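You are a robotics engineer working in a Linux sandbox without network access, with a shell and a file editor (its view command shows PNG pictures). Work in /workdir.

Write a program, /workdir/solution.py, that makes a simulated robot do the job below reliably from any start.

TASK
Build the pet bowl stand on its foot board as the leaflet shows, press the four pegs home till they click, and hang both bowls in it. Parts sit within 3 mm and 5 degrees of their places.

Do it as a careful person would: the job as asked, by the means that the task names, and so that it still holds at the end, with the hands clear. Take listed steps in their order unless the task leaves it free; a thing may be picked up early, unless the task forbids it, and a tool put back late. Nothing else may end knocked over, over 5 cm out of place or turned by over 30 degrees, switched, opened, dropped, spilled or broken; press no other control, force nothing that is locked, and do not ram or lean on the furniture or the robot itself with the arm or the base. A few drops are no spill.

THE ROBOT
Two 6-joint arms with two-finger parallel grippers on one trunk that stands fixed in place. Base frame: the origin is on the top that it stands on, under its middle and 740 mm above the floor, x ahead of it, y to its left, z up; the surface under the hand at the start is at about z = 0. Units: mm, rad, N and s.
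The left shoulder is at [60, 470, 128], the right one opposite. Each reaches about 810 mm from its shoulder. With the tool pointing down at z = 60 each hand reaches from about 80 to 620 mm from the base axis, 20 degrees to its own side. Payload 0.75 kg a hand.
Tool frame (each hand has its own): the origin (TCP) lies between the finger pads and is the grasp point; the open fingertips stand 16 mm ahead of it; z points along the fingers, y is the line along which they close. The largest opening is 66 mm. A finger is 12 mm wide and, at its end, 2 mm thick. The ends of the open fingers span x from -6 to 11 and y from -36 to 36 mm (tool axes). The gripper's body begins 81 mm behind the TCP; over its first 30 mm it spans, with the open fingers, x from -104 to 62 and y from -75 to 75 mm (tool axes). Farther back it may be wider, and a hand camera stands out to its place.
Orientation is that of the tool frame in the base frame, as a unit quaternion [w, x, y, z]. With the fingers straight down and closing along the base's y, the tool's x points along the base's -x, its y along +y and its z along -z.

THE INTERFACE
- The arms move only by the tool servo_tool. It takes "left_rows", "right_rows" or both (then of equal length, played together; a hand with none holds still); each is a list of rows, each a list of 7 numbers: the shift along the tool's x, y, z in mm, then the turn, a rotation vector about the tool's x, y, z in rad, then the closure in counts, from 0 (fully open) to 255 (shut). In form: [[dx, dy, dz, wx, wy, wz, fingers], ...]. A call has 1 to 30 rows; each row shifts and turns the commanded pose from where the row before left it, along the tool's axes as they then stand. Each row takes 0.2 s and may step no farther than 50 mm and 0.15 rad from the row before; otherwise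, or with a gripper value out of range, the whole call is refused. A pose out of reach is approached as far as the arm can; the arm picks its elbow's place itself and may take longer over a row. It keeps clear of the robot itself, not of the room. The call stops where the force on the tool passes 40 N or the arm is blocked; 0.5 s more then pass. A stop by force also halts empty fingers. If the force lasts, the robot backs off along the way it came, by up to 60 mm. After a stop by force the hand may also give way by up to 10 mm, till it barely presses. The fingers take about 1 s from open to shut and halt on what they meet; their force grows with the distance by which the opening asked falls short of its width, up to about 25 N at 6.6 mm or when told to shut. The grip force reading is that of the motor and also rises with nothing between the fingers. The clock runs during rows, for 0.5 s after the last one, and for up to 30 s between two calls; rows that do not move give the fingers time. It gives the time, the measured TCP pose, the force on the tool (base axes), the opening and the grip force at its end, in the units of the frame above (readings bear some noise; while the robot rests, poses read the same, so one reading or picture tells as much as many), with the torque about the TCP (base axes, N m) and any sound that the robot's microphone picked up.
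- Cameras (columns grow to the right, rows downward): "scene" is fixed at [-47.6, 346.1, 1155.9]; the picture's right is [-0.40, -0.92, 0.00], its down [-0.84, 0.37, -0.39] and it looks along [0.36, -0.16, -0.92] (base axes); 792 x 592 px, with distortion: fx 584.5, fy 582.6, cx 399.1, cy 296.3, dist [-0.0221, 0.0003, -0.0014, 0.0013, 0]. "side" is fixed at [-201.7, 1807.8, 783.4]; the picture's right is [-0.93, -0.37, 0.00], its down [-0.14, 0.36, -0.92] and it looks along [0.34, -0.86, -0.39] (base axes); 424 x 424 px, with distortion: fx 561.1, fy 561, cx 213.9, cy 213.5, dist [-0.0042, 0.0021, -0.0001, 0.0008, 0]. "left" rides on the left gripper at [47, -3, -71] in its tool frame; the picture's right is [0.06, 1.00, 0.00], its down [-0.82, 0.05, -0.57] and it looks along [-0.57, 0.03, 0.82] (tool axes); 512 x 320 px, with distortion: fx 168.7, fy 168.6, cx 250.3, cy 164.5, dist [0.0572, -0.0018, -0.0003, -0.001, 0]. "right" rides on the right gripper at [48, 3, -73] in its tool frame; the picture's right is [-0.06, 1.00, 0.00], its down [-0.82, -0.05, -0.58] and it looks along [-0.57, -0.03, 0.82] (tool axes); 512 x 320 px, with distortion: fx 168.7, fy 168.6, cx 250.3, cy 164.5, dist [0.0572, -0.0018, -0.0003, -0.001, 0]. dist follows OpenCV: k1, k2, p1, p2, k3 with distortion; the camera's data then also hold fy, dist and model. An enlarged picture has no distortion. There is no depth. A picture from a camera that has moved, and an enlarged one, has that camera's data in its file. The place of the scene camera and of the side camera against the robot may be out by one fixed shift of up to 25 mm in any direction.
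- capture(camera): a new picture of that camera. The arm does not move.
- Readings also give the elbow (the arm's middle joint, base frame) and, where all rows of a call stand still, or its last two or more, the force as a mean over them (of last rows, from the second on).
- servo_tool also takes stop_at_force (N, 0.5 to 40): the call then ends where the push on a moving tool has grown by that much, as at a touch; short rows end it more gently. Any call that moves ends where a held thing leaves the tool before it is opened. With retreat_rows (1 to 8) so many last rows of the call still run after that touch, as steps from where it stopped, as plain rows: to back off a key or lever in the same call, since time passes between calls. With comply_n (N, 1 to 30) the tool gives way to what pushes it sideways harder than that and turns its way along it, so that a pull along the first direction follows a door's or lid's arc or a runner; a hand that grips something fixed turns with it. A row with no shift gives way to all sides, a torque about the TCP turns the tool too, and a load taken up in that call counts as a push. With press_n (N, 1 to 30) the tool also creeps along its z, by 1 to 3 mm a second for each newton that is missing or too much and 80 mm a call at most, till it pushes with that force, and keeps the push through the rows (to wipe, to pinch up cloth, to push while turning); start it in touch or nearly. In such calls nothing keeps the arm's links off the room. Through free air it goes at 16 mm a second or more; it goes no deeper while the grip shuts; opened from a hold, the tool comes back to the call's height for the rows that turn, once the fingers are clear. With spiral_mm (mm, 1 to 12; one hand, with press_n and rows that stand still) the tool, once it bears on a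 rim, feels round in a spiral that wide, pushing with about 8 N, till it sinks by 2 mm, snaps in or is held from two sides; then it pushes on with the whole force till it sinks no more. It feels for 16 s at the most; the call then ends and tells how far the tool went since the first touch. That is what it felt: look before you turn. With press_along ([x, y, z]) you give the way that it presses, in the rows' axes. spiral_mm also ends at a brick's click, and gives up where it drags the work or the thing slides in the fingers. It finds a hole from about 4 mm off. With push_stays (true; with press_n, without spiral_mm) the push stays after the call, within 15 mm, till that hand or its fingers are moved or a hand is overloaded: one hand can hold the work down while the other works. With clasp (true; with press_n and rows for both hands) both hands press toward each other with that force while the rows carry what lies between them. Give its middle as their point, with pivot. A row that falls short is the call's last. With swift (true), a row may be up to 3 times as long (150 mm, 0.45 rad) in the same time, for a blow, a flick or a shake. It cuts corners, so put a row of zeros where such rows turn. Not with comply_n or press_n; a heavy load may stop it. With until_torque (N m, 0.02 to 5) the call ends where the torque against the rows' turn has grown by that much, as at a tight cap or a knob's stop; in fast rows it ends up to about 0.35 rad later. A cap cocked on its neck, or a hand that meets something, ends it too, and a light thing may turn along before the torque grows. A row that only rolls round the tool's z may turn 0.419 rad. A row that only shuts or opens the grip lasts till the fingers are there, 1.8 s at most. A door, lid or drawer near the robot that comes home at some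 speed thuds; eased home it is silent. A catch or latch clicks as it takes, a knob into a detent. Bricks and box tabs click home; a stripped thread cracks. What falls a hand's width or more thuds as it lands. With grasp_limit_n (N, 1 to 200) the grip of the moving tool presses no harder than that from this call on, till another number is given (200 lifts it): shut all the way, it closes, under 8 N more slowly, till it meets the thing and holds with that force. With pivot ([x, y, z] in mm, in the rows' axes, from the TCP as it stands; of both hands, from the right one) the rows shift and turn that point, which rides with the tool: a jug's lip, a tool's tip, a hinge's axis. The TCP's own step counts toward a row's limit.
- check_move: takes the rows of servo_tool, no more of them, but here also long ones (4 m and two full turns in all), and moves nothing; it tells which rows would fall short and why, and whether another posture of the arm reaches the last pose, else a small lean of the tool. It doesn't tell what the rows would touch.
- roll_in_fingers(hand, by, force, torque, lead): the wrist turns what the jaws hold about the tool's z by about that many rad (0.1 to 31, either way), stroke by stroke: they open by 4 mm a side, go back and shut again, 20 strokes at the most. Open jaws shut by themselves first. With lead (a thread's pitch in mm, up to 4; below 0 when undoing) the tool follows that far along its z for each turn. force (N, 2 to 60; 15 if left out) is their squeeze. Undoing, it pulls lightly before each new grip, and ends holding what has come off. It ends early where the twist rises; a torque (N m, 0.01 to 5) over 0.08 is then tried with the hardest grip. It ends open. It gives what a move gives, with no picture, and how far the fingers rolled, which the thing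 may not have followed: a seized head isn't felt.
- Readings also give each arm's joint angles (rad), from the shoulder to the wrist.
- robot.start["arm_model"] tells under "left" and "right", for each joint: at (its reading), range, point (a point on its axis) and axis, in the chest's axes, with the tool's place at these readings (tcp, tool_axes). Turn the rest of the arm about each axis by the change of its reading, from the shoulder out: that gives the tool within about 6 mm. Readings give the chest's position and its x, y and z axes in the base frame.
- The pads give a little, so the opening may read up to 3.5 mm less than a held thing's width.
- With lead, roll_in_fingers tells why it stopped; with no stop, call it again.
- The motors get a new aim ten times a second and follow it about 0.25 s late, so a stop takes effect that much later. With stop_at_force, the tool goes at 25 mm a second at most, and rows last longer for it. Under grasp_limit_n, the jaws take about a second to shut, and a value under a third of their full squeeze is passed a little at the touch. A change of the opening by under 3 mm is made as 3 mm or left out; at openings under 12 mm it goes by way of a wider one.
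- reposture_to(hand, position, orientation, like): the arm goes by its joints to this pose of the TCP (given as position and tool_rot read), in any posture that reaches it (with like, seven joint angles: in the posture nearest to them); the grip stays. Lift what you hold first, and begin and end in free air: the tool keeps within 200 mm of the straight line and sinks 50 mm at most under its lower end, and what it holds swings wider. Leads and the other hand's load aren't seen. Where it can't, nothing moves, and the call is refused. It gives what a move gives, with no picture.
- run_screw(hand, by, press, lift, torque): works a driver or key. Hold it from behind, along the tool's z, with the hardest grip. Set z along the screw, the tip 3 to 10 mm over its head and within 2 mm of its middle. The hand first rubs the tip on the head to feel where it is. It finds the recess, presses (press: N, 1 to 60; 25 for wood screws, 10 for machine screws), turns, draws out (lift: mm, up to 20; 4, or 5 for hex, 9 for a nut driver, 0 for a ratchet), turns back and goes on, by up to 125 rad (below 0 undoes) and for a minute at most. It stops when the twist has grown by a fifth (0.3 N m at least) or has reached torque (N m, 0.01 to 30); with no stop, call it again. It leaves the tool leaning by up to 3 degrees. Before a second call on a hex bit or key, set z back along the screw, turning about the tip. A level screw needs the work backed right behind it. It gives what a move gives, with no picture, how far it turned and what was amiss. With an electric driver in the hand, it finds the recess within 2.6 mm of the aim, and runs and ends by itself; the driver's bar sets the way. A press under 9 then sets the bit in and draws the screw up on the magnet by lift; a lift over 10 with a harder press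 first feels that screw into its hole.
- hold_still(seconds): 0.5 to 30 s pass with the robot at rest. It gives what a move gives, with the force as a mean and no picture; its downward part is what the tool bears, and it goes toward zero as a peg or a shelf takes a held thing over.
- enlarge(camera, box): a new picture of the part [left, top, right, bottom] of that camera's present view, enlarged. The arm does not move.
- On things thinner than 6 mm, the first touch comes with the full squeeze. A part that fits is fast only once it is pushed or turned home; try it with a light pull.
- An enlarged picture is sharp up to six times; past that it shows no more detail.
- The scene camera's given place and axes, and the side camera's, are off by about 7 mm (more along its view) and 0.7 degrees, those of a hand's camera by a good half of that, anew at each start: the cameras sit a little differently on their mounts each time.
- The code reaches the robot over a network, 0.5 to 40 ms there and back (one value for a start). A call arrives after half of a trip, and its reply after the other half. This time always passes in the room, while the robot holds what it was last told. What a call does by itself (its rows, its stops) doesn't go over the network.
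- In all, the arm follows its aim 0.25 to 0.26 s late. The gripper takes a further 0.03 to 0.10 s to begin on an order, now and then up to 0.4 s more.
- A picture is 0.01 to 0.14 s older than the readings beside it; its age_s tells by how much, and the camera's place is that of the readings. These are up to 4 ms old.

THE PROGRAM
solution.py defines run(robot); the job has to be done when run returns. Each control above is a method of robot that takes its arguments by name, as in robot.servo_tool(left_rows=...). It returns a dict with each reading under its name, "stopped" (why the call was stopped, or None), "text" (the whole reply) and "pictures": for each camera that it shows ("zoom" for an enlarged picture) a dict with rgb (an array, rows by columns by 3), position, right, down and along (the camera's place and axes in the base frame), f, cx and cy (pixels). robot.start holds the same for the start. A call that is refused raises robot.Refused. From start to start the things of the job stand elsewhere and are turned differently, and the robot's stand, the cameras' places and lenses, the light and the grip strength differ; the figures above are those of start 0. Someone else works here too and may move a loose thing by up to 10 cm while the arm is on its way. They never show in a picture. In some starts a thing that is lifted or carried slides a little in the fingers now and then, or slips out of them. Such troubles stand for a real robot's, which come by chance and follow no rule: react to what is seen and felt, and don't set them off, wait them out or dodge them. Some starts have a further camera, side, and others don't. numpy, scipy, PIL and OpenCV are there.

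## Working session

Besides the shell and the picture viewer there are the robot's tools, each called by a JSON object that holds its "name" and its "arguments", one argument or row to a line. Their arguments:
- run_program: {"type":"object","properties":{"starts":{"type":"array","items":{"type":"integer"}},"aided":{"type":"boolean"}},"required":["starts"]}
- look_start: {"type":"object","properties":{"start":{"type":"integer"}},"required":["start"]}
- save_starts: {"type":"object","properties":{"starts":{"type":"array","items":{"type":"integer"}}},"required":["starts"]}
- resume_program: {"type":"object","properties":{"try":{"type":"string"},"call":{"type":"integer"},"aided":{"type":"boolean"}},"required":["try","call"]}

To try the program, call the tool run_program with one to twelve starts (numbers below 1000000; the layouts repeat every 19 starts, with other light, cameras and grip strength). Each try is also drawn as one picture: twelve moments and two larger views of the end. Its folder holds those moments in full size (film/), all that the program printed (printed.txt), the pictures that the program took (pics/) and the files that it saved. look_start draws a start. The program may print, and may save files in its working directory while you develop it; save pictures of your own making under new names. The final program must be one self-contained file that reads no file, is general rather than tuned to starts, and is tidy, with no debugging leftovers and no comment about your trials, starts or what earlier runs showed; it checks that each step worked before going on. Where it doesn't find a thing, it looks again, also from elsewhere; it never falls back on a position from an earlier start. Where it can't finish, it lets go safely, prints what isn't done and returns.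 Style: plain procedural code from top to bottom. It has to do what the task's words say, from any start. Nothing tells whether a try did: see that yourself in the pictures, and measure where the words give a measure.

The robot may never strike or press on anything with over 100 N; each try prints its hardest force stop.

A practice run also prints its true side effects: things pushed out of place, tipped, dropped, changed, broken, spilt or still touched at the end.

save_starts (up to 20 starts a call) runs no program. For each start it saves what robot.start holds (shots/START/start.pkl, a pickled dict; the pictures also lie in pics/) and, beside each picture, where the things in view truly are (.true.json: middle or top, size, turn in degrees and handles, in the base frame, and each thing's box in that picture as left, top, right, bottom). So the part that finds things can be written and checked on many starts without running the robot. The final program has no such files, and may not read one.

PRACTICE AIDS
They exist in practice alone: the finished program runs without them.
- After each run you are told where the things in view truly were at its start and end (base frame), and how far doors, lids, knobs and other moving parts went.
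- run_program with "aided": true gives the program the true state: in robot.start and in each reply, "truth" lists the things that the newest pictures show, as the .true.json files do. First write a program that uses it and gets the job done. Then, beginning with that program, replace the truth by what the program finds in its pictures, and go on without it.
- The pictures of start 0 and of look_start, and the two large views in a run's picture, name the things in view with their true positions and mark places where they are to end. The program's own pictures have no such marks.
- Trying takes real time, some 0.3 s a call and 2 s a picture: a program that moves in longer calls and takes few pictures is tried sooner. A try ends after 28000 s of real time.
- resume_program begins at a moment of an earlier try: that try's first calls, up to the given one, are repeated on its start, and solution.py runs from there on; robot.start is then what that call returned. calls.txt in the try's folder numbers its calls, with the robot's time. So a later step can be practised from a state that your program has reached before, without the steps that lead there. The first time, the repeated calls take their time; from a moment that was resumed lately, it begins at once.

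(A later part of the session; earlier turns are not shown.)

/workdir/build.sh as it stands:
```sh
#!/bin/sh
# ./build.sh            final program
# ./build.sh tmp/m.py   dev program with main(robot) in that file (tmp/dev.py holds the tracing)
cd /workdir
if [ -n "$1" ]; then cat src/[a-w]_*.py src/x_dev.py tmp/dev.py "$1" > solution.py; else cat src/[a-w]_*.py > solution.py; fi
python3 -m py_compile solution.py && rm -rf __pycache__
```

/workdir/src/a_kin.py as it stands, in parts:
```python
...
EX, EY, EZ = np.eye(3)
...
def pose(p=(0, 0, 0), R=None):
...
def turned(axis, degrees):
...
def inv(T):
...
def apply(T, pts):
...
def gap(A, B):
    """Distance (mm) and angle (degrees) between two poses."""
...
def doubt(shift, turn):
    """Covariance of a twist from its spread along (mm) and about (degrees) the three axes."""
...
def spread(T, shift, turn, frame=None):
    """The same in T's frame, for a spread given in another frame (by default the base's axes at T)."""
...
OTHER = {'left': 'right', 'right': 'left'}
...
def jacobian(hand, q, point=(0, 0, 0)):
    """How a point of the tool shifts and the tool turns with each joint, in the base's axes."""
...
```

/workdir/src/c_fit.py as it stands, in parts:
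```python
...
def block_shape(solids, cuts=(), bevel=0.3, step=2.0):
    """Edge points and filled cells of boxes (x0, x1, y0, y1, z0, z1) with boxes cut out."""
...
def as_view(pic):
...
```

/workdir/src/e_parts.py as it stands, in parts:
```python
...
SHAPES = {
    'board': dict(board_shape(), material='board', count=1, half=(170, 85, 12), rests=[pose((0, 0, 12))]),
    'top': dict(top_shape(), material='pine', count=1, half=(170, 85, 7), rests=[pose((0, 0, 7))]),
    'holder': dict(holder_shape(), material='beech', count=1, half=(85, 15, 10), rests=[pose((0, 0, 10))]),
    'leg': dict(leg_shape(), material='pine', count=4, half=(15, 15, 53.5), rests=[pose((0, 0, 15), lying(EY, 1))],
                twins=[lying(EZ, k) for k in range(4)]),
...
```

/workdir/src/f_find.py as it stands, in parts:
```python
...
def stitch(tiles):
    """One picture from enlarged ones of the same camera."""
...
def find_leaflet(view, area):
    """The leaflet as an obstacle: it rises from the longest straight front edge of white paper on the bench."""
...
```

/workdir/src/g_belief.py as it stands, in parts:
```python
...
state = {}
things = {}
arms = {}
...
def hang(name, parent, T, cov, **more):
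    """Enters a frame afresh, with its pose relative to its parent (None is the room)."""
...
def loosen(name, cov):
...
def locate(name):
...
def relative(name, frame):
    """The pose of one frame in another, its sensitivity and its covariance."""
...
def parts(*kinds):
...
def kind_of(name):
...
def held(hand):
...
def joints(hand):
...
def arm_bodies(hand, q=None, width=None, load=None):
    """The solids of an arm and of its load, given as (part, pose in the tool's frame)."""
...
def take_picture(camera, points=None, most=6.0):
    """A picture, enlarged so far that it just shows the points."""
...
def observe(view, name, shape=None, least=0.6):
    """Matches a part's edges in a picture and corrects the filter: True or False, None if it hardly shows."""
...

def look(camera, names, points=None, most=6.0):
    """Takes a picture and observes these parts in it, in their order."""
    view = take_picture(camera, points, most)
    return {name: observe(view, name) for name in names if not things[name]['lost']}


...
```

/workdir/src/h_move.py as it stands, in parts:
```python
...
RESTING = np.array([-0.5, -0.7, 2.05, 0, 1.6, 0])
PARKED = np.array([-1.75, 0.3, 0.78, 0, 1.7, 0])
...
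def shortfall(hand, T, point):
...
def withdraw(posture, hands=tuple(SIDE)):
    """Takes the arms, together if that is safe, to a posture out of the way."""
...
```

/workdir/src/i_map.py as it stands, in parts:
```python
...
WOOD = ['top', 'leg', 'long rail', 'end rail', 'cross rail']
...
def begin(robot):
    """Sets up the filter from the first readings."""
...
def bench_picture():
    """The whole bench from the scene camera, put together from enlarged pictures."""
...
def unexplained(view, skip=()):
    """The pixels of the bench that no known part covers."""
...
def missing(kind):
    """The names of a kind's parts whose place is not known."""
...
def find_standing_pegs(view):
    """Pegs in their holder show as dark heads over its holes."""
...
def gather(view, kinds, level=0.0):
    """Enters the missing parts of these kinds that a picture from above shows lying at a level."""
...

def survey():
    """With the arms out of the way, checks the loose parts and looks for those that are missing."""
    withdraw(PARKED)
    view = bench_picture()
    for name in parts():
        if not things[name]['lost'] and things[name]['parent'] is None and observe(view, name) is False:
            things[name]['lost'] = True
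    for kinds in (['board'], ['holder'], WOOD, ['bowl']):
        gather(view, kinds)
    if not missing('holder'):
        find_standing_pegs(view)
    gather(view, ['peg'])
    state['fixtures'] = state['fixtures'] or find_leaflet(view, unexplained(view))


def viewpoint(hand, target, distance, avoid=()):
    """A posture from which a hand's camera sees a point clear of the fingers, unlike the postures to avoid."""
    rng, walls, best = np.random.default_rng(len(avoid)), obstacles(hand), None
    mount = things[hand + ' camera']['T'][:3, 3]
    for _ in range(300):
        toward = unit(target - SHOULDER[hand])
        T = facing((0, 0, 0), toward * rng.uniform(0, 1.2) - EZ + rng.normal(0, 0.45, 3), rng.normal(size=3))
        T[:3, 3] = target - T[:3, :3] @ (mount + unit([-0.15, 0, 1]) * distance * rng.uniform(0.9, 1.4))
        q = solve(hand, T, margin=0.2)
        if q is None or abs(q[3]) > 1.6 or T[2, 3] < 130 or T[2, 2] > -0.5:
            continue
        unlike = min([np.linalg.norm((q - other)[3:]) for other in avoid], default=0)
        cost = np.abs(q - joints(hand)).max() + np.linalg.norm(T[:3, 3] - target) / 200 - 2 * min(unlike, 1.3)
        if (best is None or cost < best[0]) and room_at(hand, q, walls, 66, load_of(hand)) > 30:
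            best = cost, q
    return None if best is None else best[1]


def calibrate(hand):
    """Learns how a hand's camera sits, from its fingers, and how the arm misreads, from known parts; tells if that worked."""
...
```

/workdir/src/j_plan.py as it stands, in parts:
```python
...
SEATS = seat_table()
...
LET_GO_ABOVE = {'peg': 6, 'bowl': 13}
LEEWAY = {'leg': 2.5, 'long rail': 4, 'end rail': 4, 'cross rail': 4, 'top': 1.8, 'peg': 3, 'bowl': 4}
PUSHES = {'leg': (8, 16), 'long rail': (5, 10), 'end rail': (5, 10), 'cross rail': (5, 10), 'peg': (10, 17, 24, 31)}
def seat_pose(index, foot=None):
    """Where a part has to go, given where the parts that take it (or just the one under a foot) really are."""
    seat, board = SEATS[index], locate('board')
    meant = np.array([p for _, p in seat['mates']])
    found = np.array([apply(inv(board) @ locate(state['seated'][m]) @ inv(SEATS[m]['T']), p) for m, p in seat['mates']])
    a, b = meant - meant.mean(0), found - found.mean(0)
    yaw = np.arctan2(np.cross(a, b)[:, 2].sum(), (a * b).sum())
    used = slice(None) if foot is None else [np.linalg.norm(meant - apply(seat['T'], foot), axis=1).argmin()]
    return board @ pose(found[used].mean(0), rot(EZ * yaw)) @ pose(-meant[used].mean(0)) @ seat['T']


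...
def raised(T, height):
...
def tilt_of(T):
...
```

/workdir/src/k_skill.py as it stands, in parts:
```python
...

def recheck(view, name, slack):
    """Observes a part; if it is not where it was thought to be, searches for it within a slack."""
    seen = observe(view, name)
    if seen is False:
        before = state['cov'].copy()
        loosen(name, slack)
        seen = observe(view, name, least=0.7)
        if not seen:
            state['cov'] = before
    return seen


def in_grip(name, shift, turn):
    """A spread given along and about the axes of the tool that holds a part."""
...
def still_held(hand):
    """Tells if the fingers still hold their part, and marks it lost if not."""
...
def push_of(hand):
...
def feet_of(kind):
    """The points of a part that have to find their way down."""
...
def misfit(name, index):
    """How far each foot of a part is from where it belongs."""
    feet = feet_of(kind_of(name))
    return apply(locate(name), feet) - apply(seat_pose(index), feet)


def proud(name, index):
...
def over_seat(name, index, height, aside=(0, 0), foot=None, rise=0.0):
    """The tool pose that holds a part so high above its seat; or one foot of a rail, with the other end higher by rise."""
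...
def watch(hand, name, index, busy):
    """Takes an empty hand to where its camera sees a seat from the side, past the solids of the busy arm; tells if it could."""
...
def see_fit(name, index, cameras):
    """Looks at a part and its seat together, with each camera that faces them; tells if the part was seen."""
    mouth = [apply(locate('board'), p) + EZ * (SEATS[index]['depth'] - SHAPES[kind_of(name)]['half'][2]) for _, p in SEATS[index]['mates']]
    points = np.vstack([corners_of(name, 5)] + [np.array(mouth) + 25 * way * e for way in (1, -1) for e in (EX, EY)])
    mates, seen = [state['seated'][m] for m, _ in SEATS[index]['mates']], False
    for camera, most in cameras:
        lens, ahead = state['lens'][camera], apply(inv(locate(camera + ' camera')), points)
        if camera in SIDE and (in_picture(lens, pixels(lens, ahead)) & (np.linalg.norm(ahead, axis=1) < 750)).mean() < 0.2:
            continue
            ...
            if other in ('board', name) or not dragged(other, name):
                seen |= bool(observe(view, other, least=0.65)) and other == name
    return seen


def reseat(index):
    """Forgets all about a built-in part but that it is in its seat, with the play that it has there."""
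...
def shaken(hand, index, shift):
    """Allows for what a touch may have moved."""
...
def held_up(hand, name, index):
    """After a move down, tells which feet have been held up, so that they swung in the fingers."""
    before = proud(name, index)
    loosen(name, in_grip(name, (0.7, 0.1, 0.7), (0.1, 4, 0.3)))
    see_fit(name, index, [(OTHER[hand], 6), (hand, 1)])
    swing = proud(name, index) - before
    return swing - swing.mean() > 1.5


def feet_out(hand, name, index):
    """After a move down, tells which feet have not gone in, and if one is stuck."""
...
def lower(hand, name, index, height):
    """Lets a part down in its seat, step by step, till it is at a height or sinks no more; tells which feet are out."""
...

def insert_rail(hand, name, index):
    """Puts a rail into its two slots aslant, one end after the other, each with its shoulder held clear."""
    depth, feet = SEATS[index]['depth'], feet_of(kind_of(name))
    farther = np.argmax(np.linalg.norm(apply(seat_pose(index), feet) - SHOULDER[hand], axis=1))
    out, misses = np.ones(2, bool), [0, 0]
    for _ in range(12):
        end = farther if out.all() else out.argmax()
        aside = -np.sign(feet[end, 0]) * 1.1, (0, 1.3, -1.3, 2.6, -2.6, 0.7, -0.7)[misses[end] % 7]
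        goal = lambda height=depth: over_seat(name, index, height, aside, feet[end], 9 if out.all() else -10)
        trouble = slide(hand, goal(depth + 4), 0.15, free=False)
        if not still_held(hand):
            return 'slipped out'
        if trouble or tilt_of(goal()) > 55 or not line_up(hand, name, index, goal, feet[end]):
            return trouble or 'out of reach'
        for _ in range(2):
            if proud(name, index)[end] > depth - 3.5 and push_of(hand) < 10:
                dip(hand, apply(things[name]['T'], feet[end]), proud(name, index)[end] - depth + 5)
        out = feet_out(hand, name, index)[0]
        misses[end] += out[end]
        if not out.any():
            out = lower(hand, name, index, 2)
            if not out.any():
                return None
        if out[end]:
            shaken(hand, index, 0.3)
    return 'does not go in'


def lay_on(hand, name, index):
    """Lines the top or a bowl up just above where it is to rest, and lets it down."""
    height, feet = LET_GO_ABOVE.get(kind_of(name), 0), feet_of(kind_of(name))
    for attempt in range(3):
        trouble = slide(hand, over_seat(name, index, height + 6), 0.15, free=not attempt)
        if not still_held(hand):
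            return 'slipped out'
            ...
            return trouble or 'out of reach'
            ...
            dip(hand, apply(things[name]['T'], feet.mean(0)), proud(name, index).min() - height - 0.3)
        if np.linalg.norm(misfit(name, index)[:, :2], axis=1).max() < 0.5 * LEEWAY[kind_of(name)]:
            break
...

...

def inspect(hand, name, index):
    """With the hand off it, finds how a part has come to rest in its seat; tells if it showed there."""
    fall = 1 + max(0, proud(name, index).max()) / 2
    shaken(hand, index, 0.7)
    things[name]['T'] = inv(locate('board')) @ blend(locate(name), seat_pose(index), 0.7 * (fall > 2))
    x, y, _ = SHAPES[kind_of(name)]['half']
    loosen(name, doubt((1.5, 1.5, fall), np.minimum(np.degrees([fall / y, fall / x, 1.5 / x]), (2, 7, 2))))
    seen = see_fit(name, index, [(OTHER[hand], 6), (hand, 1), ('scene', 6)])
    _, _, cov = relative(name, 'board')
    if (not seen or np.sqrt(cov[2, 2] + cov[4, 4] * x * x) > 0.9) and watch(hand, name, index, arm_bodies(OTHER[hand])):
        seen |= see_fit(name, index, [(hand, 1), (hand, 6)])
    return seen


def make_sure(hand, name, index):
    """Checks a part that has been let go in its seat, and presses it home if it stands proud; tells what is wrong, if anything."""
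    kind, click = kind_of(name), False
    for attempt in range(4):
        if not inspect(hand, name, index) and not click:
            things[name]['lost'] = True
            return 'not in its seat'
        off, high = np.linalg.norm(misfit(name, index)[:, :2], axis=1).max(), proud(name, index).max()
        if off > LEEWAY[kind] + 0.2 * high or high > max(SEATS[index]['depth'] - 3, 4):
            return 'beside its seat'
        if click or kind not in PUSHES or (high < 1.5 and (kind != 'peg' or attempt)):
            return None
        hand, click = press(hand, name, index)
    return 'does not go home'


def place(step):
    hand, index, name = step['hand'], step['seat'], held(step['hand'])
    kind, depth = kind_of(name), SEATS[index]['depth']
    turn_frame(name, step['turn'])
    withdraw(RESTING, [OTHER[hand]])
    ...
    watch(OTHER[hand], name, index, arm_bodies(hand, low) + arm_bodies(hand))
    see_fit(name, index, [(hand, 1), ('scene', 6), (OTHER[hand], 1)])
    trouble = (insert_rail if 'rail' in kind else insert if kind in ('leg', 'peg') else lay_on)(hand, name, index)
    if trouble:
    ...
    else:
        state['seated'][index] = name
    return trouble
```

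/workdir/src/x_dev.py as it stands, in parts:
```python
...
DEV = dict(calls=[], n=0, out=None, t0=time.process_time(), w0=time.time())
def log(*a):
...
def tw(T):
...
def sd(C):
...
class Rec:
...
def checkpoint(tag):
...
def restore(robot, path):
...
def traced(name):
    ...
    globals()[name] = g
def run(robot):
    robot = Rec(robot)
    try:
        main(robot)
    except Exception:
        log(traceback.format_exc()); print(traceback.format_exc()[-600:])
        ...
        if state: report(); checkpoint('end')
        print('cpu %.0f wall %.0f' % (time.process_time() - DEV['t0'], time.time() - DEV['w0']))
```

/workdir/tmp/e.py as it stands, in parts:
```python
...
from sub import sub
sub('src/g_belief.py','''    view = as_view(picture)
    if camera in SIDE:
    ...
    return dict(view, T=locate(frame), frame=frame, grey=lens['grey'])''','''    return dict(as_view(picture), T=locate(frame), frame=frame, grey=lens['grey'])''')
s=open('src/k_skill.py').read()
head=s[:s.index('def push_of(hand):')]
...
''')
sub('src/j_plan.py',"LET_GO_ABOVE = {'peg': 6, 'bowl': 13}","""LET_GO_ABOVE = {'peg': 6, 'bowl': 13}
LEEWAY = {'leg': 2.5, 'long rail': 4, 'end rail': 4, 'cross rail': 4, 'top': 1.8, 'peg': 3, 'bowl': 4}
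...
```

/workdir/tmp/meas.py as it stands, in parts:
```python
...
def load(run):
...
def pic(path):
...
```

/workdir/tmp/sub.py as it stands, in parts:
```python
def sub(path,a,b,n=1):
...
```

```bash
cd /workdir; cat > tmp/ed1.py <<'E'
exec(open('tmp/sub.py').read())
K='src/k_skill.py'
sub(K,'''    """How far each foot of a part is from where it belongs."""
    feet = feet_of(kind_of(name))
    return apply(locate(name), feet) - apply(seat_pose(index), feet)
''','''    """How far each foot of a part is from where it belongs, along the seat's axes."""
    return np.array([apply(inv(seat_pose(index, foot)) @ locate(name), foot) - foot for foot in feet_of(kind_of(name))])
''')
sub(K,'''    used = slice(None)''','''    used = slice(None)''',1) if False else None
sub('src/j_plan.py','''    used = slice(None) if foot is None else''','''    used = slice(None) if foot is None or 'rail' not in seat['kind'] else''')
sub(K,'''    """Looks at a part and its seat together, with each camera that faces them; tells if the part was seen."""''',
'''    """Looks at a part and its seat together, with each camera that faces them.

    Tells if the part was seen, and what share of the looks at the stand found it in its place."""''')
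sub(K,'''    mates, seen = [state['seated'][m] for m, _ in SEATS[index]['mates']], False
''','''    mates, verdicts = [state['seated'][m] for m, _ in SEATS[index]['mates']], []
''')
sub(K,'''                seen |= bool(observe(view, other, least=0.65)) and other == name
    return seen
''','''                verdicts.append((other, observe(view, other, least=0.65)))
    stand = [seen for other, seen in verdicts if seen is not None and other in state['seated'].values()]
    return (name, True) in verdicts, np.mean(stand or [1])
''')
sub(K,'''    """After a move down, tells which feet have been held up, so that they swung in the fingers."""
    before = proud(name, index)
    loosen(name, in_grip(name, (0.7, 0.1, 0.7), (0.1, 4, 0.3)))
    see_fit(name, index, [(OTHER[hand], 6), (hand, 1)])
    swing = proud(name, index) - before
    return swing - swing.mean() > 1.5
''','''    """After a move down, tells which feet have been held up, so that they swung in the fingers."""
    before = proud(name, index)
    for slip, turn in ((0.7, 4), (3, 10)):
        loosen(name, in_grip(name, (slip, 0.1, slip), (0.1, turn, 0.3)))
        if see_fit(name, index, [(OTHER[hand], 6), (hand, 1)])[0]:
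            break
    swing = proud(name, index) - before
    return swing - swing.mean() > 1.5
''')
s=open(K).read()
a=s.index('def insert_rail'); b=s.index('def lay_on')
s=s[:a]+'''def insert_rail(hand, name, index):
    """Puts a rail into its two slots aslant, one end after the other, each with its shoulder held clear.

    A dip lowers the end farther from the arm's shoulder more, so that end waits higher and goes in last."""
    depth, feet = SEATS[index]['depth'], feet_of(kind_of(name))
    out, misses, clear = np.ones(2, bool), [0, 0], 1.2 if kind_of(name) == 'cross rail' else 1.7
    for _ in range(14):
        levers = np.maximum(120, [-jacobian(hand, joints(hand), apply(things[name]['T'], foot))[2, 1] for foot in feet])
        out |= levers > 1.5 * levers[out].min()
        end = levers.argmin() if out.all() else out.argmax()
        ratio = levers[1 - end] / levers[end]
        rise = 3.5 + 5.5 * ratio if out.all() else -max(9, 4 + 4.8 * ratio)
        aside = -np.sign(feet[end, 0]) * clear, (0, 0.6, -0.6, 1.4, -1.4, 0, 2.3, -2.3)[misses[end] % 8]
        goal = lambda height=depth: over_seat(name, index, height, aside, feet[end], rise)
        trouble = 'swung in the fingers' if tilt_of(goal()) > 55 else slide(hand, goal(depth + 4), 0.15, free=False)
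        if not still_held(hand):
            return 'slipped out'
        if trouble or not line_up(hand, name, index, goal, feet[end]):
            return trouble or 'out of reach'
        for _ in range(2):
            if proud(name, index)[end] > depth - 3.5 and push_of(hand) < 10:
                dip(hand, apply(things[name]['T'], feet[end]), proud(name, index)[end] - depth + 5)
        out = feet_out(hand, name, index)[0]
        misses[end] += out[end]
        if not out.any():
            out = lower(hand, name, index, 2)
            if not out.any():
                return None
        if out[end]:
            shaken(hand, index, 0.3)
    return 'does not go in'


'''+s[b:]
a=s.index('def inspect'); b=s.index('def place')
s=s[:a]+'''def inspect(hand, name, index):
    """With the hand off it, finds how a part has come to rest in its seat; tells if it showed there."""
    half, depth, high = np.array(SHAPES[kind_of(name)]['half'][1::-1]), SEATS[index]['depth'], max(0, proud(name, index).mean())
    shaken(hand, index, 0.7)
    for play, height, fall in ((1, 0.3 * high, 1 + high / 2), (3, depth / 2, 2 + depth / 3)):
        if depth:
            hang(name, 'board', inv(locate('board')) @ raised(seat_pose(index), height), 0)
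        loosen(name, doubt((play, play, fall), np.minimum(np.degrees(np.r_[fall / half, play / half[1]]), (1.5 * play, 5 * play, 2 * play))))
        seen = see_fit(name, index, [(OTHER[hand], 6), (hand, 1), ('scene', 6)])[0]
        cov = relative(name, 'board')[2]
        if (not seen or np.sqrt(cov[2, 2] + cov[4, 4] * half[1] ** 2) > 0.9) and watch(hand, name, index, arm_bodies(OTHER[hand])):
            seen |= see_fit(name, index, [(hand, 1), (hand, 6)])[0]
        if seen:
            return True
    return False


def make_sure(hand, name, index):
    """Checks a part that has been let go in its seat, and presses it home if it stands proud; tells what is wrong, if anything."""
    kind, click = kind_of(name), False
    for attempt in range(4):
        if not inspect(hand, name, index) and not click:
            things[name]['lost'] = True
            return 'not in its seat'
        off, high = np.abs(misfit(name, index)[:, :2]).max(0), proud(name, index).max()
        if not click and ((off - 0.2 * high > LEEWAY[kind]).any() or high > max(SEATS[index]['depth'] - 3, 4)):
            return 'beside its seat'
        if click or kind not in PUSHES or (high < 1.5 and (kind != 'peg' or attempt)):
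            return None
        hand, click = press(hand, name, index)
    return 'does not go home'


'''+s[b:]
open(K,'w').write(s)
sub(K,'''    see_fit(name, index, [(hand, 1), ('scene', 6), (OTHER[hand], 1)])
    trouble = (insert_rail''','''    if see_fit(name, index, [(hand, 1), ('scene', 6), (OTHER[hand], 1)])[1] < 0.3 and step['blame'] not in state['mishaps']:
        return 'the stand is not where it was'
    trouble = (insert_rail''')
sub(K,'''    else:
        state['seated'][index] = name
    return trouble''','''    else:
        state['seated'][index] = name
        reseat(index)
    return trouble''')
sub(K,"if np.linalg.norm(misfit(name, index)[:, :2], axis=1).max() < 0.5 * LEEWAY[kind_of(name)]:","if (np.abs(misfit(name, index)[:, :2]) < 0.5 * np.array(LEEWAY[kind_of(name)])).all():")
sub('src/j_plan.py',"LEEWAY = {'leg': 2.5, 'long rail': 4, 'end rail': 4, 'cross rail': 4, 'top': 1.8, 'peg': 3, 'bowl': 4}",
 "LEEWAY = {'leg': 2.5, 'long rail': (9, 4), 'end rail': (9, 4), 'cross rail': (9, 4), 'top': 1.6, 'peg': 3, 'bowl': 4}")
sub(K,'''def recheck(view, name, slack):
    """Observes a part; if it is not where it was thought to be, searches for it within a slack."""
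    seen = observe(view, name)
    if seen is False:
        before = state['cov'].copy()
        loosen(name, slack)
        seen = observe(view, name, least=0.7)
        if not seen:
            state['cov'] = before
    return seen


''','')
sub('src/g_belief.py','''def look(camera, names, points=None, most=6.0):
    """Takes a picture and observes these parts in it, in their order."""
    view = take_picture(camera, points, most)
    return {name: observe(view, name) for name in names if not things[name]['lost']}
''','''def recheck(view, name, slack, shape=None):
    """Observes a part; if it is not where it was thought to be, searches for it within a slack."""
    seen = observe(view, name, shape)
    if seen is False:
        before = state['cov'].copy()
        loosen(name, slack)
        seen = observe(view, name, shape, 0.7)
        if not seen:
            state['cov'] = before
    return seen
''')
M='src/i_map.py'
s=open(M).read()
a=s.index('def survey'); b=s.index('def viewpoint')
s=s[:a]+'''def stand_shape():
    """Once rails hide the board's edges, the stand is known by the wooden parts built in, as one shape."""
    built = [SEATS[index] for index in state['seated'] if SEATS[index]['kind'] in WOOD]
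    if len(built) > 4:
        spans = [np.sort(apply(seat['T'], np.outer((-1, 1), SHAPES[seat['kind']]['half'])).round(1), 0) for seat in built]
        return dict(block_shape([span.clip((-999, -999, 12)).T.ravel() for span in spans]), material='pine', half=SHAPES['board']['half'])


def survey(posture=PARKED):
    """With the arms out of the way, checks the stand and the loose parts and looks for those that are missing."""
    withdraw(posture)
    view = bench_picture()
    for name in parts():
        if name == 'board':
            recheck(view, name, spread(locate(name), (50, 50, 0), (0, 0, 12)), stand_shape())
        elif not things[name]['lost'] and things[name]['parent'] is None and observe(view, name) is False:
            things[name]['lost'] = True
    for kinds in (['board'], ['holder'], WOOD, ['bowl']):
        gather(view, kinds)
    if not missing('holder'):
        find_standing_pegs(view)
    gather(view, ['peg'])
    state['fixtures'] = state['fixtures'] or find_leaflet(view, unexplained(view))
    return view


'''+s[b:]
open(M,'w').write(s)
E
python3 tmp/ed1.py; grep -n "look(" src/*.py; cat > src/l_run.py <<'E'


# ---------------------------------------------------------------- the job

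STEPS = {'pick': pick, 'pass': pass_on, 'put down': put_down, 'place': place}


def look_for(kinds):
    """Searches the bench till no part of these kinds is missing, with the arms out of the way to one side and then to others."""
    for posture in (PARKED, RESTING, RESTING + [0.9, 0, 0, 0, 0, 0]):
        view = survey(posture)
        for level in {locate(name)[2, 3] + SHAPES[name]['half'][2] for name in parts('board', 'top') if not things[name]['lost']}:
            for kind in set(kinds) - {'board'}:
                gather(view, [kind], level)
        if not any(map(missing, kinds)):
            return


def build():
    """Fills the seats in the leaflet's order, planning each step afresh from what is known."""
    searches = 0
    while len(state['seated']) < len(SEATS) and sum(state['mishaps'].values()) < 12 and searches < 3:
        kind = next(seat['kind'] for index, seat in enumerate(SEATS) if index not in state['seated'])
        step = plan(kind, [index for index, seat in enumerate(SEATS) if seat['kind'] == kind and index not in state['seated']])
        if step is None:
            look_for([kind])
            searches += 1
            continue
        known = len(missing(kind))
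        trouble = STEPS[step['do']](step)
        if trouble and trouble != 'turned otherwise':
            state['mishaps'][step['blame']] = state['mishaps'].get(step['blame'], 0) + 0.5
        if len(missing(kind)) > known:
            look_for([kind])
        elif trouble and step['do'] == 'place':
            survey()
        searches = 0


def run(robot):
    begin(robot)
    look_for(list(SHAPES))
    calibrate('left')
    calibrate('right')
    build()
    withdraw(RESTING)
E
cat > tmp/dev.py <<'E'
for n in ('survey','look_for','calibrate','travel','settle_twin','close_in','take','slide','watch','insert','insert_rail','lay_on','pick','pass_on','put_down','place','grip','make_sure'): traced(n)
def where(hand=None):
    n=DEV.get('name'); i=DEV.get('seat')
    if n is None or i is None: return ''
    return (str(misfit(n,i).round(1).tolist()).replace(',',''),tw(inv(seat_pose(i))@locate(n))[3:])+(('F',state['reply'][hand+'_contact_force']) if hand else ())
_settle,_dip,_bear,_feel,_slide,_lu,_lg,_fo,_ins,_press,_plan=settle,dip,bear_down,feel_in,slide,line_up,let_go,feet_out,inspect,press,plan
def settle(hand,T,point,within,*a):
    n=DEV['n']; m0=shortfall(hand,T,point); r=_settle(hand,T,point,within,*a); m=shortfall(hand,T,point)
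    log('  settle',r,DEV['n']-n,np.r_[m0[:3],np.degrees(m0[3:])],'->',np.r_[m[:3],np.degrees(m[3:])]); return r
def dip(hand,point,d):
    r=_dip(hand,point,d); log('  dip %.1f'%d,r or '',*where(hand)); return r
def bear_down(hand,T,point,f,*a):
    r=_bear(hand,T,point,f,*a); log('  bear',f,r,'short',shortfall(hand,T,point)[:3],'tilt %.0f'%tilt_of(T),'F',state['reply'][hand+'_contact_force']); return r
def feel_in(hand,*a):
    t=state['reply']['t']; r=_feel(hand,*a); log('  feel',*a,r,'%.1f s'%(state['reply']['t']-t),*where(hand)); return r
def slide(hand,*a,**k):
    r=_slide(hand,*a,**k)
    if k.get('free') is False and held(hand): log('  slid',r or '',*where(hand))
    return r
def line_up(hand,*a):
    r=_lu(hand,*a); log('  lined',a[-1][0].round(),'tilt %.0f'%tilt_of(locate(hand)),*where()); return r
def let_go(hand,*a):
    log('  letgo',*where(hand)); return _lg(hand,*a)
def feet_out(hand,*a):
    r=_fo(hand,*a); log('  out',r[0].astype(int),int(r[1]),*where()); return r
def inspect(hand,name,index):
    r=_ins(hand,name,index); log('  inspect',r,*where(),'sd',sd(relative(name,'board')[2])); return r
def press(hand,name,index):
    r=_press(hand,name,index); log('  pressed',r); return r
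class Enough(Exception): pass
def plan(kind,seats):
    checkpoint('plan')
    if sum(state['mishaps'].values())>DEV.get('cap',3) or kind==DEV.get('until'): raise Enough
    t=time.process_time(); step=_plan(kind,seats)
    if step is None: log('NO PLAN',kind); print('no plan',kind); return
    log('STEP',*[v for k,v in step.items() if k in ('do','hand','name','seat','chain','opening')],'%.1f'%step['cost'],'cpu %.0f'%(time.process_time()-t)); DEV['seat']=step.get('seat'); DEV['name']=held(step['hand'])
    return step
def stepper(k,f):
    def g(step):
        r=f(step)
        if k=='place' and not r: log('SEATED')
        if r and r!='turned otherwise': print(step.get('name') or DEV['name'],k,r[:40])
        return r
    return g
STEPS={k:stepper(k,f) for k,f in {'pick':pick,'pass':pass_on,'put down':put_down,'place':place}.items()}
def resume(robot,pattern):
    import glob
    for f in sorted(glob.glob(pattern),key=lambda f:int(f.split('_')[-1][:-4])):
        r=pickle.load(open(f,'rb'))[0]['reply']
        if r['t']==robot.start['t'] and r.get('left_position')==robot.start.get('left_position'): return restore(robot,f)
    raise Exception('no checkpoint at %s'%robot.start['t'])
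E
python3 - <<'E'
exec(open('/workdir/tmp/sub.py').read())
sub('/workdir/src/x_dev.py','''def run(robot):
    robot = Rec(robot)
    try:
        main(robot)
    except Exception:''','''job = run
def run(robot):
    robot = Rec(robot)
    try:
        main(robot)
    except Enough:
        pass
    except Exception:''')
sub('/workdir/src/x_dev.py',"        print('cpu","        print('seated', len(state.get('seated', ())) - 1, 'cpu")
E
cat > tmp/m.py <<'E'
def main(robot):
    job(robot)
E
cat > tmp/lg.sh <<'E'
#!/bin/bash
# tmp/lg.sh run [from to [more]]
awk -v a=${2:-0} -v b=${3:-99999} '$1>=a && $1<=b' runs/$1/dbg.txt | grep -E "STEP|REPLY|dip|bear|feel|turned|lined| out |letgo|inspect|press|-> [a-z]|NO PLAN|LOST|Error|survey|${4:-XXX}" | sed -e "s/np.float64//; s/'//g; s/  */ /g" | cut -c1-150
E
./build.sh tmp/m.py; cat > tmp/t9.py <<'E'
exec(open('tmp/meas.py').read())
import pickle
s,t,a,n=pickle.load(open('runs/023_start9/ck_391.pkl','rb'))
state.update(s); things.update(t); arms.update(a)
state['seated'][6]='long rail 1'
t0=time.time(); sh=stand_shape(); print(len(sh['edges']),len(sh['boxes']),time.time()-t0)
E
python3 tmp/t9.py; ls runs/023_start9/pics | awk -F_ '$1>=436 && $1<=444'
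```

```text
2352 22 0.02144312858581543
437_left.json
437_left.png
438_zoom.json
438_zoom.png
439_right.json
439_right.png
441_zoom.json
441_zoom.png
442_left.json
442_left.png
443_zoom.json
443_zoom.png
```

```bash
cd /workdir; cat > tmp/t9.py <<'E'
exec(open('tmp/meas.py').read())
import pickle,copy
s,t,a,n=pickle.load(open('runs/023_start9/ck_391.pkl','rb'))
fs=sorted(glob.glob('runs/023_start9/pics/*_zoom.png'))
sc=[f for f in fs if json.load(open(f[:-4]+'.json'))['position'][2]>1000 and 1200<json.load(open(f[:-4]+'.json'))['f']<1600]
print([f.split('/')[-1][:3] for f in sc])
tiles=[as_view(pic(f)) for f in sc[-6:]]
rng=np.random.default_rng(0)
for trial in range(12):
    for d,e in ((state,s),(things,t),(arms,a)): d.clear(); d.update(copy.deepcopy(e))
    state['seated'][6]='long rail 1'
    if trial==0: view=dict(stitch(tiles),T=locate('scene camera'),frame='scene camera',grey=state['lens']['scene']['grey'])
    T0=locate('board'); ang=rng.uniform(0,6.3); d=rng.uniform(10,100)*(trial>0); yaw=rng.normal(0,10)*(trial>0)
    things['board']['T']=pose([d*np.cos(ang),d*np.sin(ang),0])@T0@turned(EZ,yaw)
    t0=time.time(); r=recheck(view,'board',spread(locate('board'),(50,50,0),(0,0,12)),stand_shape())
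    print('%.0f %.0f'%(d,yaw),r,np.round(gap(T0,locate('board')),1),'%.1fs'%(time.time()-t0))
E
python3 tmp/t9.py
```

```text
['007', '008', '009', '010', '011', '012', '403', '404', '405', '406', '407', '408', '425', '426', '427', '428', '429', '430', '479', '480', '481', '482', '483', '484', '498', '499', '500', '501', '502', '503']
0 0 True [0.8 0.1] 0.2s
83 4 True [1.2 0.1] 0.4s
76 -7 True [1.2 0.1] 0.3s
83 0 True [1.2 0.1] 0.4s
13 -12 True [1.2 0.1] 0.3s
88 -3 True [1.2 0.1] 0.3s
48 -1 True [1.2 0.1] 0.3s
70 4 True [1.2 0.1] 0.3s
45 -7 True [1.2 0.1] 0.4s
72 2 True [1.2 0.1] 0.4s
45 -2 True [1.2 0.1] 0.4s
57 4 True [1.2 0.1] 0.4s
```

{"name": "run_program", "arguments": {
  "starts": [9,2,7,0]
}}

```text
start 9: the program ran to its end; ended at 1162 s after 1122 calls; force stops 4, the hardest at 42 N; side effects: none; picture: runs/024_start9/film.png
truly, at the start (base frame, mm): foot board middle [169.0, 216.0, 12.0], turned 15.0 degrees; stand leg middle [177.0, -307.0, 15.0], turned -151.0 degrees; stand leg middle [263.0, -301.0, 15.0], turned -170.0 degrees; stand leg middle [312.0, -254.0, 15.0], turned -170.0 degrees; stand leg middle [369.0, -286.0, 15.0], turned -178.0 degrees; long rail middle [407.0, 188.0, 14.0], turned -89.0 degrees; end rail middle [402.0, 565.0, 14.0], turned -175.0 degrees; long rail middle [448.0, 189.0, 14.0], turned -89.0 degrees; end rail middle [382.0, 646.0, 14.0], turned 146.0 degrees; narrow cross rail middle [515.0, -256.0, 10.0], turned 162.0 degrees; two-hole stand top middle [350.0, 448.0, 7.0], turned -1.0 degrees; steel pet bowl middle [171.0, -85.0, 20.0], turned -111.0 degrees; steel pet bowl middle [410.0, -116.0, 20.0], turned -89.0 degrees; dark peg middle [500.0, 253.0, 25.0], turned -93.0 degrees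; dark peg middle [498.0, 209.0, 25.0], turned -93.0 degrees; dark peg middle [380.0, -7.0, 7.0], turned 144.0 degrees
truly, at the end (base frame, mm): foot board middle [169.0, 216.0, 12.0], turned 15.0 degrees; stand leg middle [12.0, 243.0, 61.0], turned -75.0 degrees; stand leg middle [292.0, 316.0, 61.0], turned -165.0 degrees; stand leg middle [326.0, 189.0, 61.0], turned 105.0 degrees; stand leg middle [45.0, 115.0, 61.0], turned 15.0 degrees; long rail middle [186.0, 152.0, 100.0], turned 15.0 degrees; end rail middle [309.0, 253.0, 100.0], turned 105.0 degrees; long rail middle [152.0, 280.0, 100.0], turned -165.0 degrees; end rail middle [28.0, 179.0, 100.0], turned -75.0 degrees; narrow cross rail middle [169.0, 216.0, 104.0], turned -75.0 degrees; two-hole stand top middle [169.0, 216.0, 121.0], turned -165.0 degrees; steel pet bowl middle [171.0, -85.0, 20.0], turned -111.0 degrees; steel pet bowl middle [410.0, -116.0, 20.0], turned -89.0 degrees; dark peg middle [12.0, 243.0, 119.0], turned -3.0 degrees; dark peg middle [315.0, 185.0, 135.0], turned -92.0 degrees; dark peg middle [45.0, 115.0, 119.0], turned 135.0 degrees
peg 1 pick not there
peg 1 place not in its seat
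no plan peg
peg 1 pick not there
no plan peg
no plan peg
no plan peg
seated 13 cpu 113 wall 1929

start 2: the program ran to its end; ended at 1679 s after 1766 calls; force stops 4, the hardest at 41 N; side effects: none; picture: runs/024_start2/film.png
truly, at the start (base frame, mm): foot board middle [287.0, 66.0, 12.0], turned -92.0 degrees; stand leg middle [242.0, -405.0, 15.0], turned -176.0 degrees; stand leg middle [303.0, -394.0, 15.0], turned -165.0 degrees; stand leg middle [374.0, -398.0, 15.0], turned -167.0 degrees; stand leg middle [479.0, -368.0, 15.0], turned -148.0 degrees; long rail middle [424.0, 18.0, 14.0], turned -84.0 degrees; end rail middle [285.0, 549.0, 14.0], turned -119.0 degrees; long rail middle [505.0, 55.0, 14.0], turned -90.0 degrees; end rail middle [123.0, 313.0, 14.0], turned -55.0 degrees; narrow cross rail middle [584.0, -296.0, 10.0], turned -52.0 degrees; two-hole stand top middle [379.0, 384.0, 7.0], turned 2.0 degrees; steel pet bowl middle [268.0, -216.0, 20.0], turned -98.0 degrees; steel pet bowl middle [437.0, -222.0, 20.0], turned -91.0 degrees; dark peg middle [421.0, 230.0, 7.0], turned 74.0 degrees; dark peg middle [490.0, 230.0, 7.0], turned 96.0 degrees; dark peg middle [540.0, 222.0, 7.0], turned -167.0 degrees
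truly, at the end (base frame, mm): foot board middle [286.0, 66.0, 12.0], turned -92.0 degrees; stand leg middle [357.0, 208.0, 60.0], turned 178.0 degrees; stand leg middle [347.0, -81.0, 60.0], turned 88.0 degrees; stand leg middle [215.0, -77.0, 60.0], turned -2.0 degrees; stand leg middle [225.0, 213.0, 60.0], turned -92.0 degrees; long rail middle [220.0, 68.0, 100.0], turned -92.0 degrees; end rail middle [291.0, 211.0, 100.0], turned 178.0 degrees; long rail middle [352.0, 64.0, 100.0], turned 88.0 degrees; end rail middle [281.0, -79.0, 100.0], turned 178.0 degrees; narrow cross rail middle [286.0, 66.0, 104.0], turned -2.0 degrees; two-hole stand top middle [286.0, 66.0, 121.0], turned 88.0 degrees; steel pet bowl middle [268.0, -216.0, 20.0], turned -98.0 degrees; steel pet bowl middle [437.0, -222.0, 20.0], turned -91.0 degrees; dark peg middle [421.0, 230.0, 7.0], turned 74.0 degrees; dark peg middle [225.0, 213.0, 119.0], turned -178.0 degrees; dark peg middle [357.0, 208.0, 119.0], turned -142.0 degrees
long rail 2 place does not go in
long rail 2 place does not go in
long rail 2 place does not go in
peg 4 pick not there
no plan peg
no plan peg
no plan peg
seated 13 cpu 156 wall 2407

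start 7: the program ran to its end; ended at 1421 s after 1434 calls; force stops 0; side effects: none; picture: runs/024_start7/film.png
truly, at the start (base frame, mm): foot board middle [158.0, 231.0, 12.0], turned 31.0 degrees; stand leg middle [134.0, -141.0, 15.0], turned 178.0 degrees; stand leg middle [218.0, -193.0, 15.0], turned -154.0 degrees; stand leg middle [303.0, -206.0, 15.0], turned 173.0 degrees; stand leg middle [389.0, -120.0, 15.0], turned 177.0 degrees; long rail middle [457.0, 207.0, 14.0], turned -98.0 degrees; end rail middle [268.0, 645.0, 14.0], turned 156.0 degrees; long rail middle [386.0, 154.0, 14.0], turned -88.0 degrees; end rail middle [421.0, 628.0, 14.0], turned -1.0 degrees; narrow cross rail middle [340.0, -330.0, 10.0], turned -27.0 degrees; two-hole stand top middle [360.0, 508.0, 7.0], turned -2.0 degrees; steel pet bowl middle [259.0, -30.0, 20.0], turned -99.0 degrees; steel pet bowl middle [499.0, -65.0, 20.0], turned -96.0 degrees; dark peg middle [392.0, 363.0, 7.0], turned 76.0 degrees; dark peg middle [535.0, 61.0, 7.0], turned -76.0 degrees; dark peg middle [561.0, 406.0, 7.0], turned 41.0 degrees
truly, at the end (base frame, mm): foot board middle [158.0, 231.0, 12.0], turned 31.0 degrees; stand leg middle [-1.0, 214.0, 61.0], turned -59.0 degrees; stand leg middle [317.0, 248.0, 61.0], turned 121.0 degrees; stand leg middle [248.0, 363.0, 61.0], turned -149.0 degrees; stand leg middle [68.0, 98.0, 61.0], turned 31.0 degrees; long rail middle [193.0, 172.0, 100.0], turned 31.0 degrees; end rail middle [33.0, 156.0, 101.0], turned -59.0 degrees; long rail middle [123.0, 290.0, 100.0], turned -149.0 degrees; end rail middle [282.0, 306.0, 101.0], turned -59.0 degrees; narrow cross rail middle [159.0, 229.0, 99.0],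 turned -59.0 degrees; two-hole stand top middle [158.0, 232.0, 122.0], turned -149.0 degrees; steel pet bowl middle [259.0, -30.0, 20.0], turned -99.0 degrees; steel pet bowl middle [499.0, -65.0, 20.0], turned -96.0 degrees; dark peg middle [392.0, 363.0, 7.0], turned 76.0 degrees; dark peg middle [535.0, 61.0, 7.0], turned -76.0 degrees; dark peg middle [561.0, 406.0, 7.0], turned 41.0 degrees
end rail 2 place the stand is not where it was
cross rail place does not go in
cross rail place swung in the fingers
cross rail place does not go in
cross rail place does not go in
cross rail place does not go in
peg 1 pick not there
seated 10 cpu 111 wall 1838

start 0: the program ran to its end; ended at 1416 s after 1377 calls; force stops 6, the hardest at 42 N; side effects: none; picture: runs/024_start0/film.png
truly, at the start (base frame, mm): foot board middle [242.0, 259.0, 12.0], turned 8.0 degrees; stand leg middle [148.0, -167.0, 15.0], turned -148.0 degrees; stand leg middle [264.0, -237.0, 15.0], turned 175.0 degrees; stand leg middle [366.0, -225.0, 15.0], turned 175.0 degrees; stand leg middle [451.0, -144.0, 15.0], turned -173.0 degrees; long rail middle [468.0, 215.0, 14.0], turned -88.0 degrees; end rail middle [192.0, 694.0, 14.0], turned -135.0 degrees; long rail middle [505.0, 205.0, 14.0], turned -90.0 degrees; end rail middle [616.0, 666.0, 14.0], turned -11.0 degrees; narrow cross rail middle [574.0, -297.0, 10.0], turned -122.0 degrees; two-hole stand top middle [334.0, 531.0, 7.0], turned 4.0 degrees; steel pet bowl middle [285.0, -64.0, 20.0], turned 17.0 degrees; steel pet bowl middle [557.0, -112.0, 20.0], turned -99.0 degrees; dark peg middle [626.0, 483.0, 7.0], turned 62.0 degrees; dark peg middle [351.0, 69.0, 7.0], turned 24.0 degrees; dark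 peg middle [489.0, 5.0, 7.0], turned -50.0 degrees
truly, at the end (base frame, mm): foot board middle [242.0, 259.0, 12.0], turned 8.0 degrees; stand leg middle [394.0, 213.0, 61.0], turned 98.0 degrees; stand leg middle [377.0, 344.0, 61.0], turned -172.0 degrees; stand leg middle [107.0, 174.0, 61.0], turned 8.0 degrees; stand leg middle [89.0, 306.0, 61.0], turned -82.0 degrees; long rail middle [250.0, 193.0, 100.0], turned 8.0 degrees; end rail middle [385.0, 278.0, 100.0], turned 97.0 degrees; long rail middle [233.0, 325.0, 100.0], turned -172.0 degrees; end rail middle [98.0, 240.0, 100.0], turned -83.0 degrees; narrow cross rail middle [242.0, 259.0, 104.0], turned -83.0 degrees; two-hole stand top middle [241.0, 262.0, 121.0], turned 7.0 degrees; steel pet bowl middle [285.0, -64.0, 20.0], turned 17.0 degrees; steel pet bowl middle [557.0, -112.0, 20.0], turned -99.0 degrees; dark peg middle [105.0, 178.0, 135.0], turned 118.0 degrees; dark peg middle [193.0, 423.0, 7.0], turned -97.0 degrees; dark peg middle [394.0, 213.0, 119.0], turned -148.0 degrees
peg 1 place slipped out
peg 2 pick not there
peg 2 place beside its seat
peg 3 pick not there
peg 3 pick not there
peg 3 pick not there
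peg 3 place does not go home
seated 11 cpu 135 wall 2321
```

```bash
cd /workdir
n=$(grep -n "STEP pick .* peg" runs/024_start9/dbg.txt | head -1 | awk '{print $1}' | cut -d: -f2); grep -E "STEP" runs/024_start9/dbg.txt | sed -e "s/'//g; s/  */ /g" | cut -c1-100 | tail -32
```

```text
176 208 STEP pass right [(right, 68), (left, 41)] 1.1 cpu 0
190 231 STEP place left 3 56.9 [(left, 68)] 0.0 cpu 0
227 268 STEP pick right leg 3 58 [(right, 58), (left, 9)] 1.5 cpu 0
238 284 STEP pass right [(right, 68), (left, 9)] 1.5 cpu 0
252 303 STEP place left 1 57.3 [(left, 68)] 0.5 cpu 0
285 333 STEP pick left long rail 2 32 [(left, 0)] 0.3 cpu 0
297 354 STEP place left 6 40.9 [(left, 152)] 0.0 cpu 0
343 387 STEP pick left long rail 1 42 [(left, 6)] 0.6 cpu 0
346 395 STEP pick left long rail 1 42 [(left, 40)] 0.6 cpu 0
355 403 STEP place left 5 40.9 [(left, 152)] 0.3 cpu 0
396 434 STEP pick left end rail 2 42 [(left, 0)] 0.0 cpu 0
407 450 STEP place left 8 40.9 [(left, 60)] 0.0 cpu 0
446 478 STEP pick left end rail 1 42 [(left, 0)] 0.1 cpu 0
457 494 STEP place left 7 40.9 [(left, 60)] 0.1 cpu 0
502 529 STEP pick right cross rail 42 [(right, 0), (left, 0)] 1.0 cpu 0
518 553 STEP put down right 40.9 [(right, 60), (left, 0)] 0.8 cpu 0
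526 564 STEP pick left cross rail 42 [(left, 0)] 0.0 cpu 0
537 581 STEP place left 9 40.9 [(left, 60)] 0.0 cpu 0
564 603 STEP pick left top 55.5 [(left, 0)] 0.0 cpu 0
575 620 STEP place left 10 53.5 [(left, 14)] 0.0 cpu 0
613 651 STEP pick left peg 1 46 [(left, 0)] 0.0 cpu 0
626 668 STEP pick left peg 2 46 [(left, 1)] 0.4 cpu 0
636 684 STEP place left 12 44.3 [(left, 13)] 0.3 cpu 0
693 743 STEP pick left peg 1 46 [(left, 1)] 0.4 cpu 0
703 763 STEP place left 13 44.3 [(left, 13)] 0.3 cpu 0
840 879 STEP pick left peg 4 46 [(left, 4)] 2.0 cpu 1
855 901 STEP place left 14 44.3 [(left, 13)] 1.3 cpu 0
926 963 STEP pick left peg 3 36 [(left, 9), (left, 3)] 2.9 cpu 1
941 985 STEP put down left 44.3 [(left, 13), (left, 3)] 2.5 cpu 2
950 1002 STEP pick left peg 3 46 [(left, 3)] 1.6 cpu 0
960 1013 STEP place left 11 44.3 [(left, 13)] 1.3 cpu 0
1035 1090 STEP pick right peg 1 46 [(right, 7), (left, 3)] 3.0 cpu 1
```

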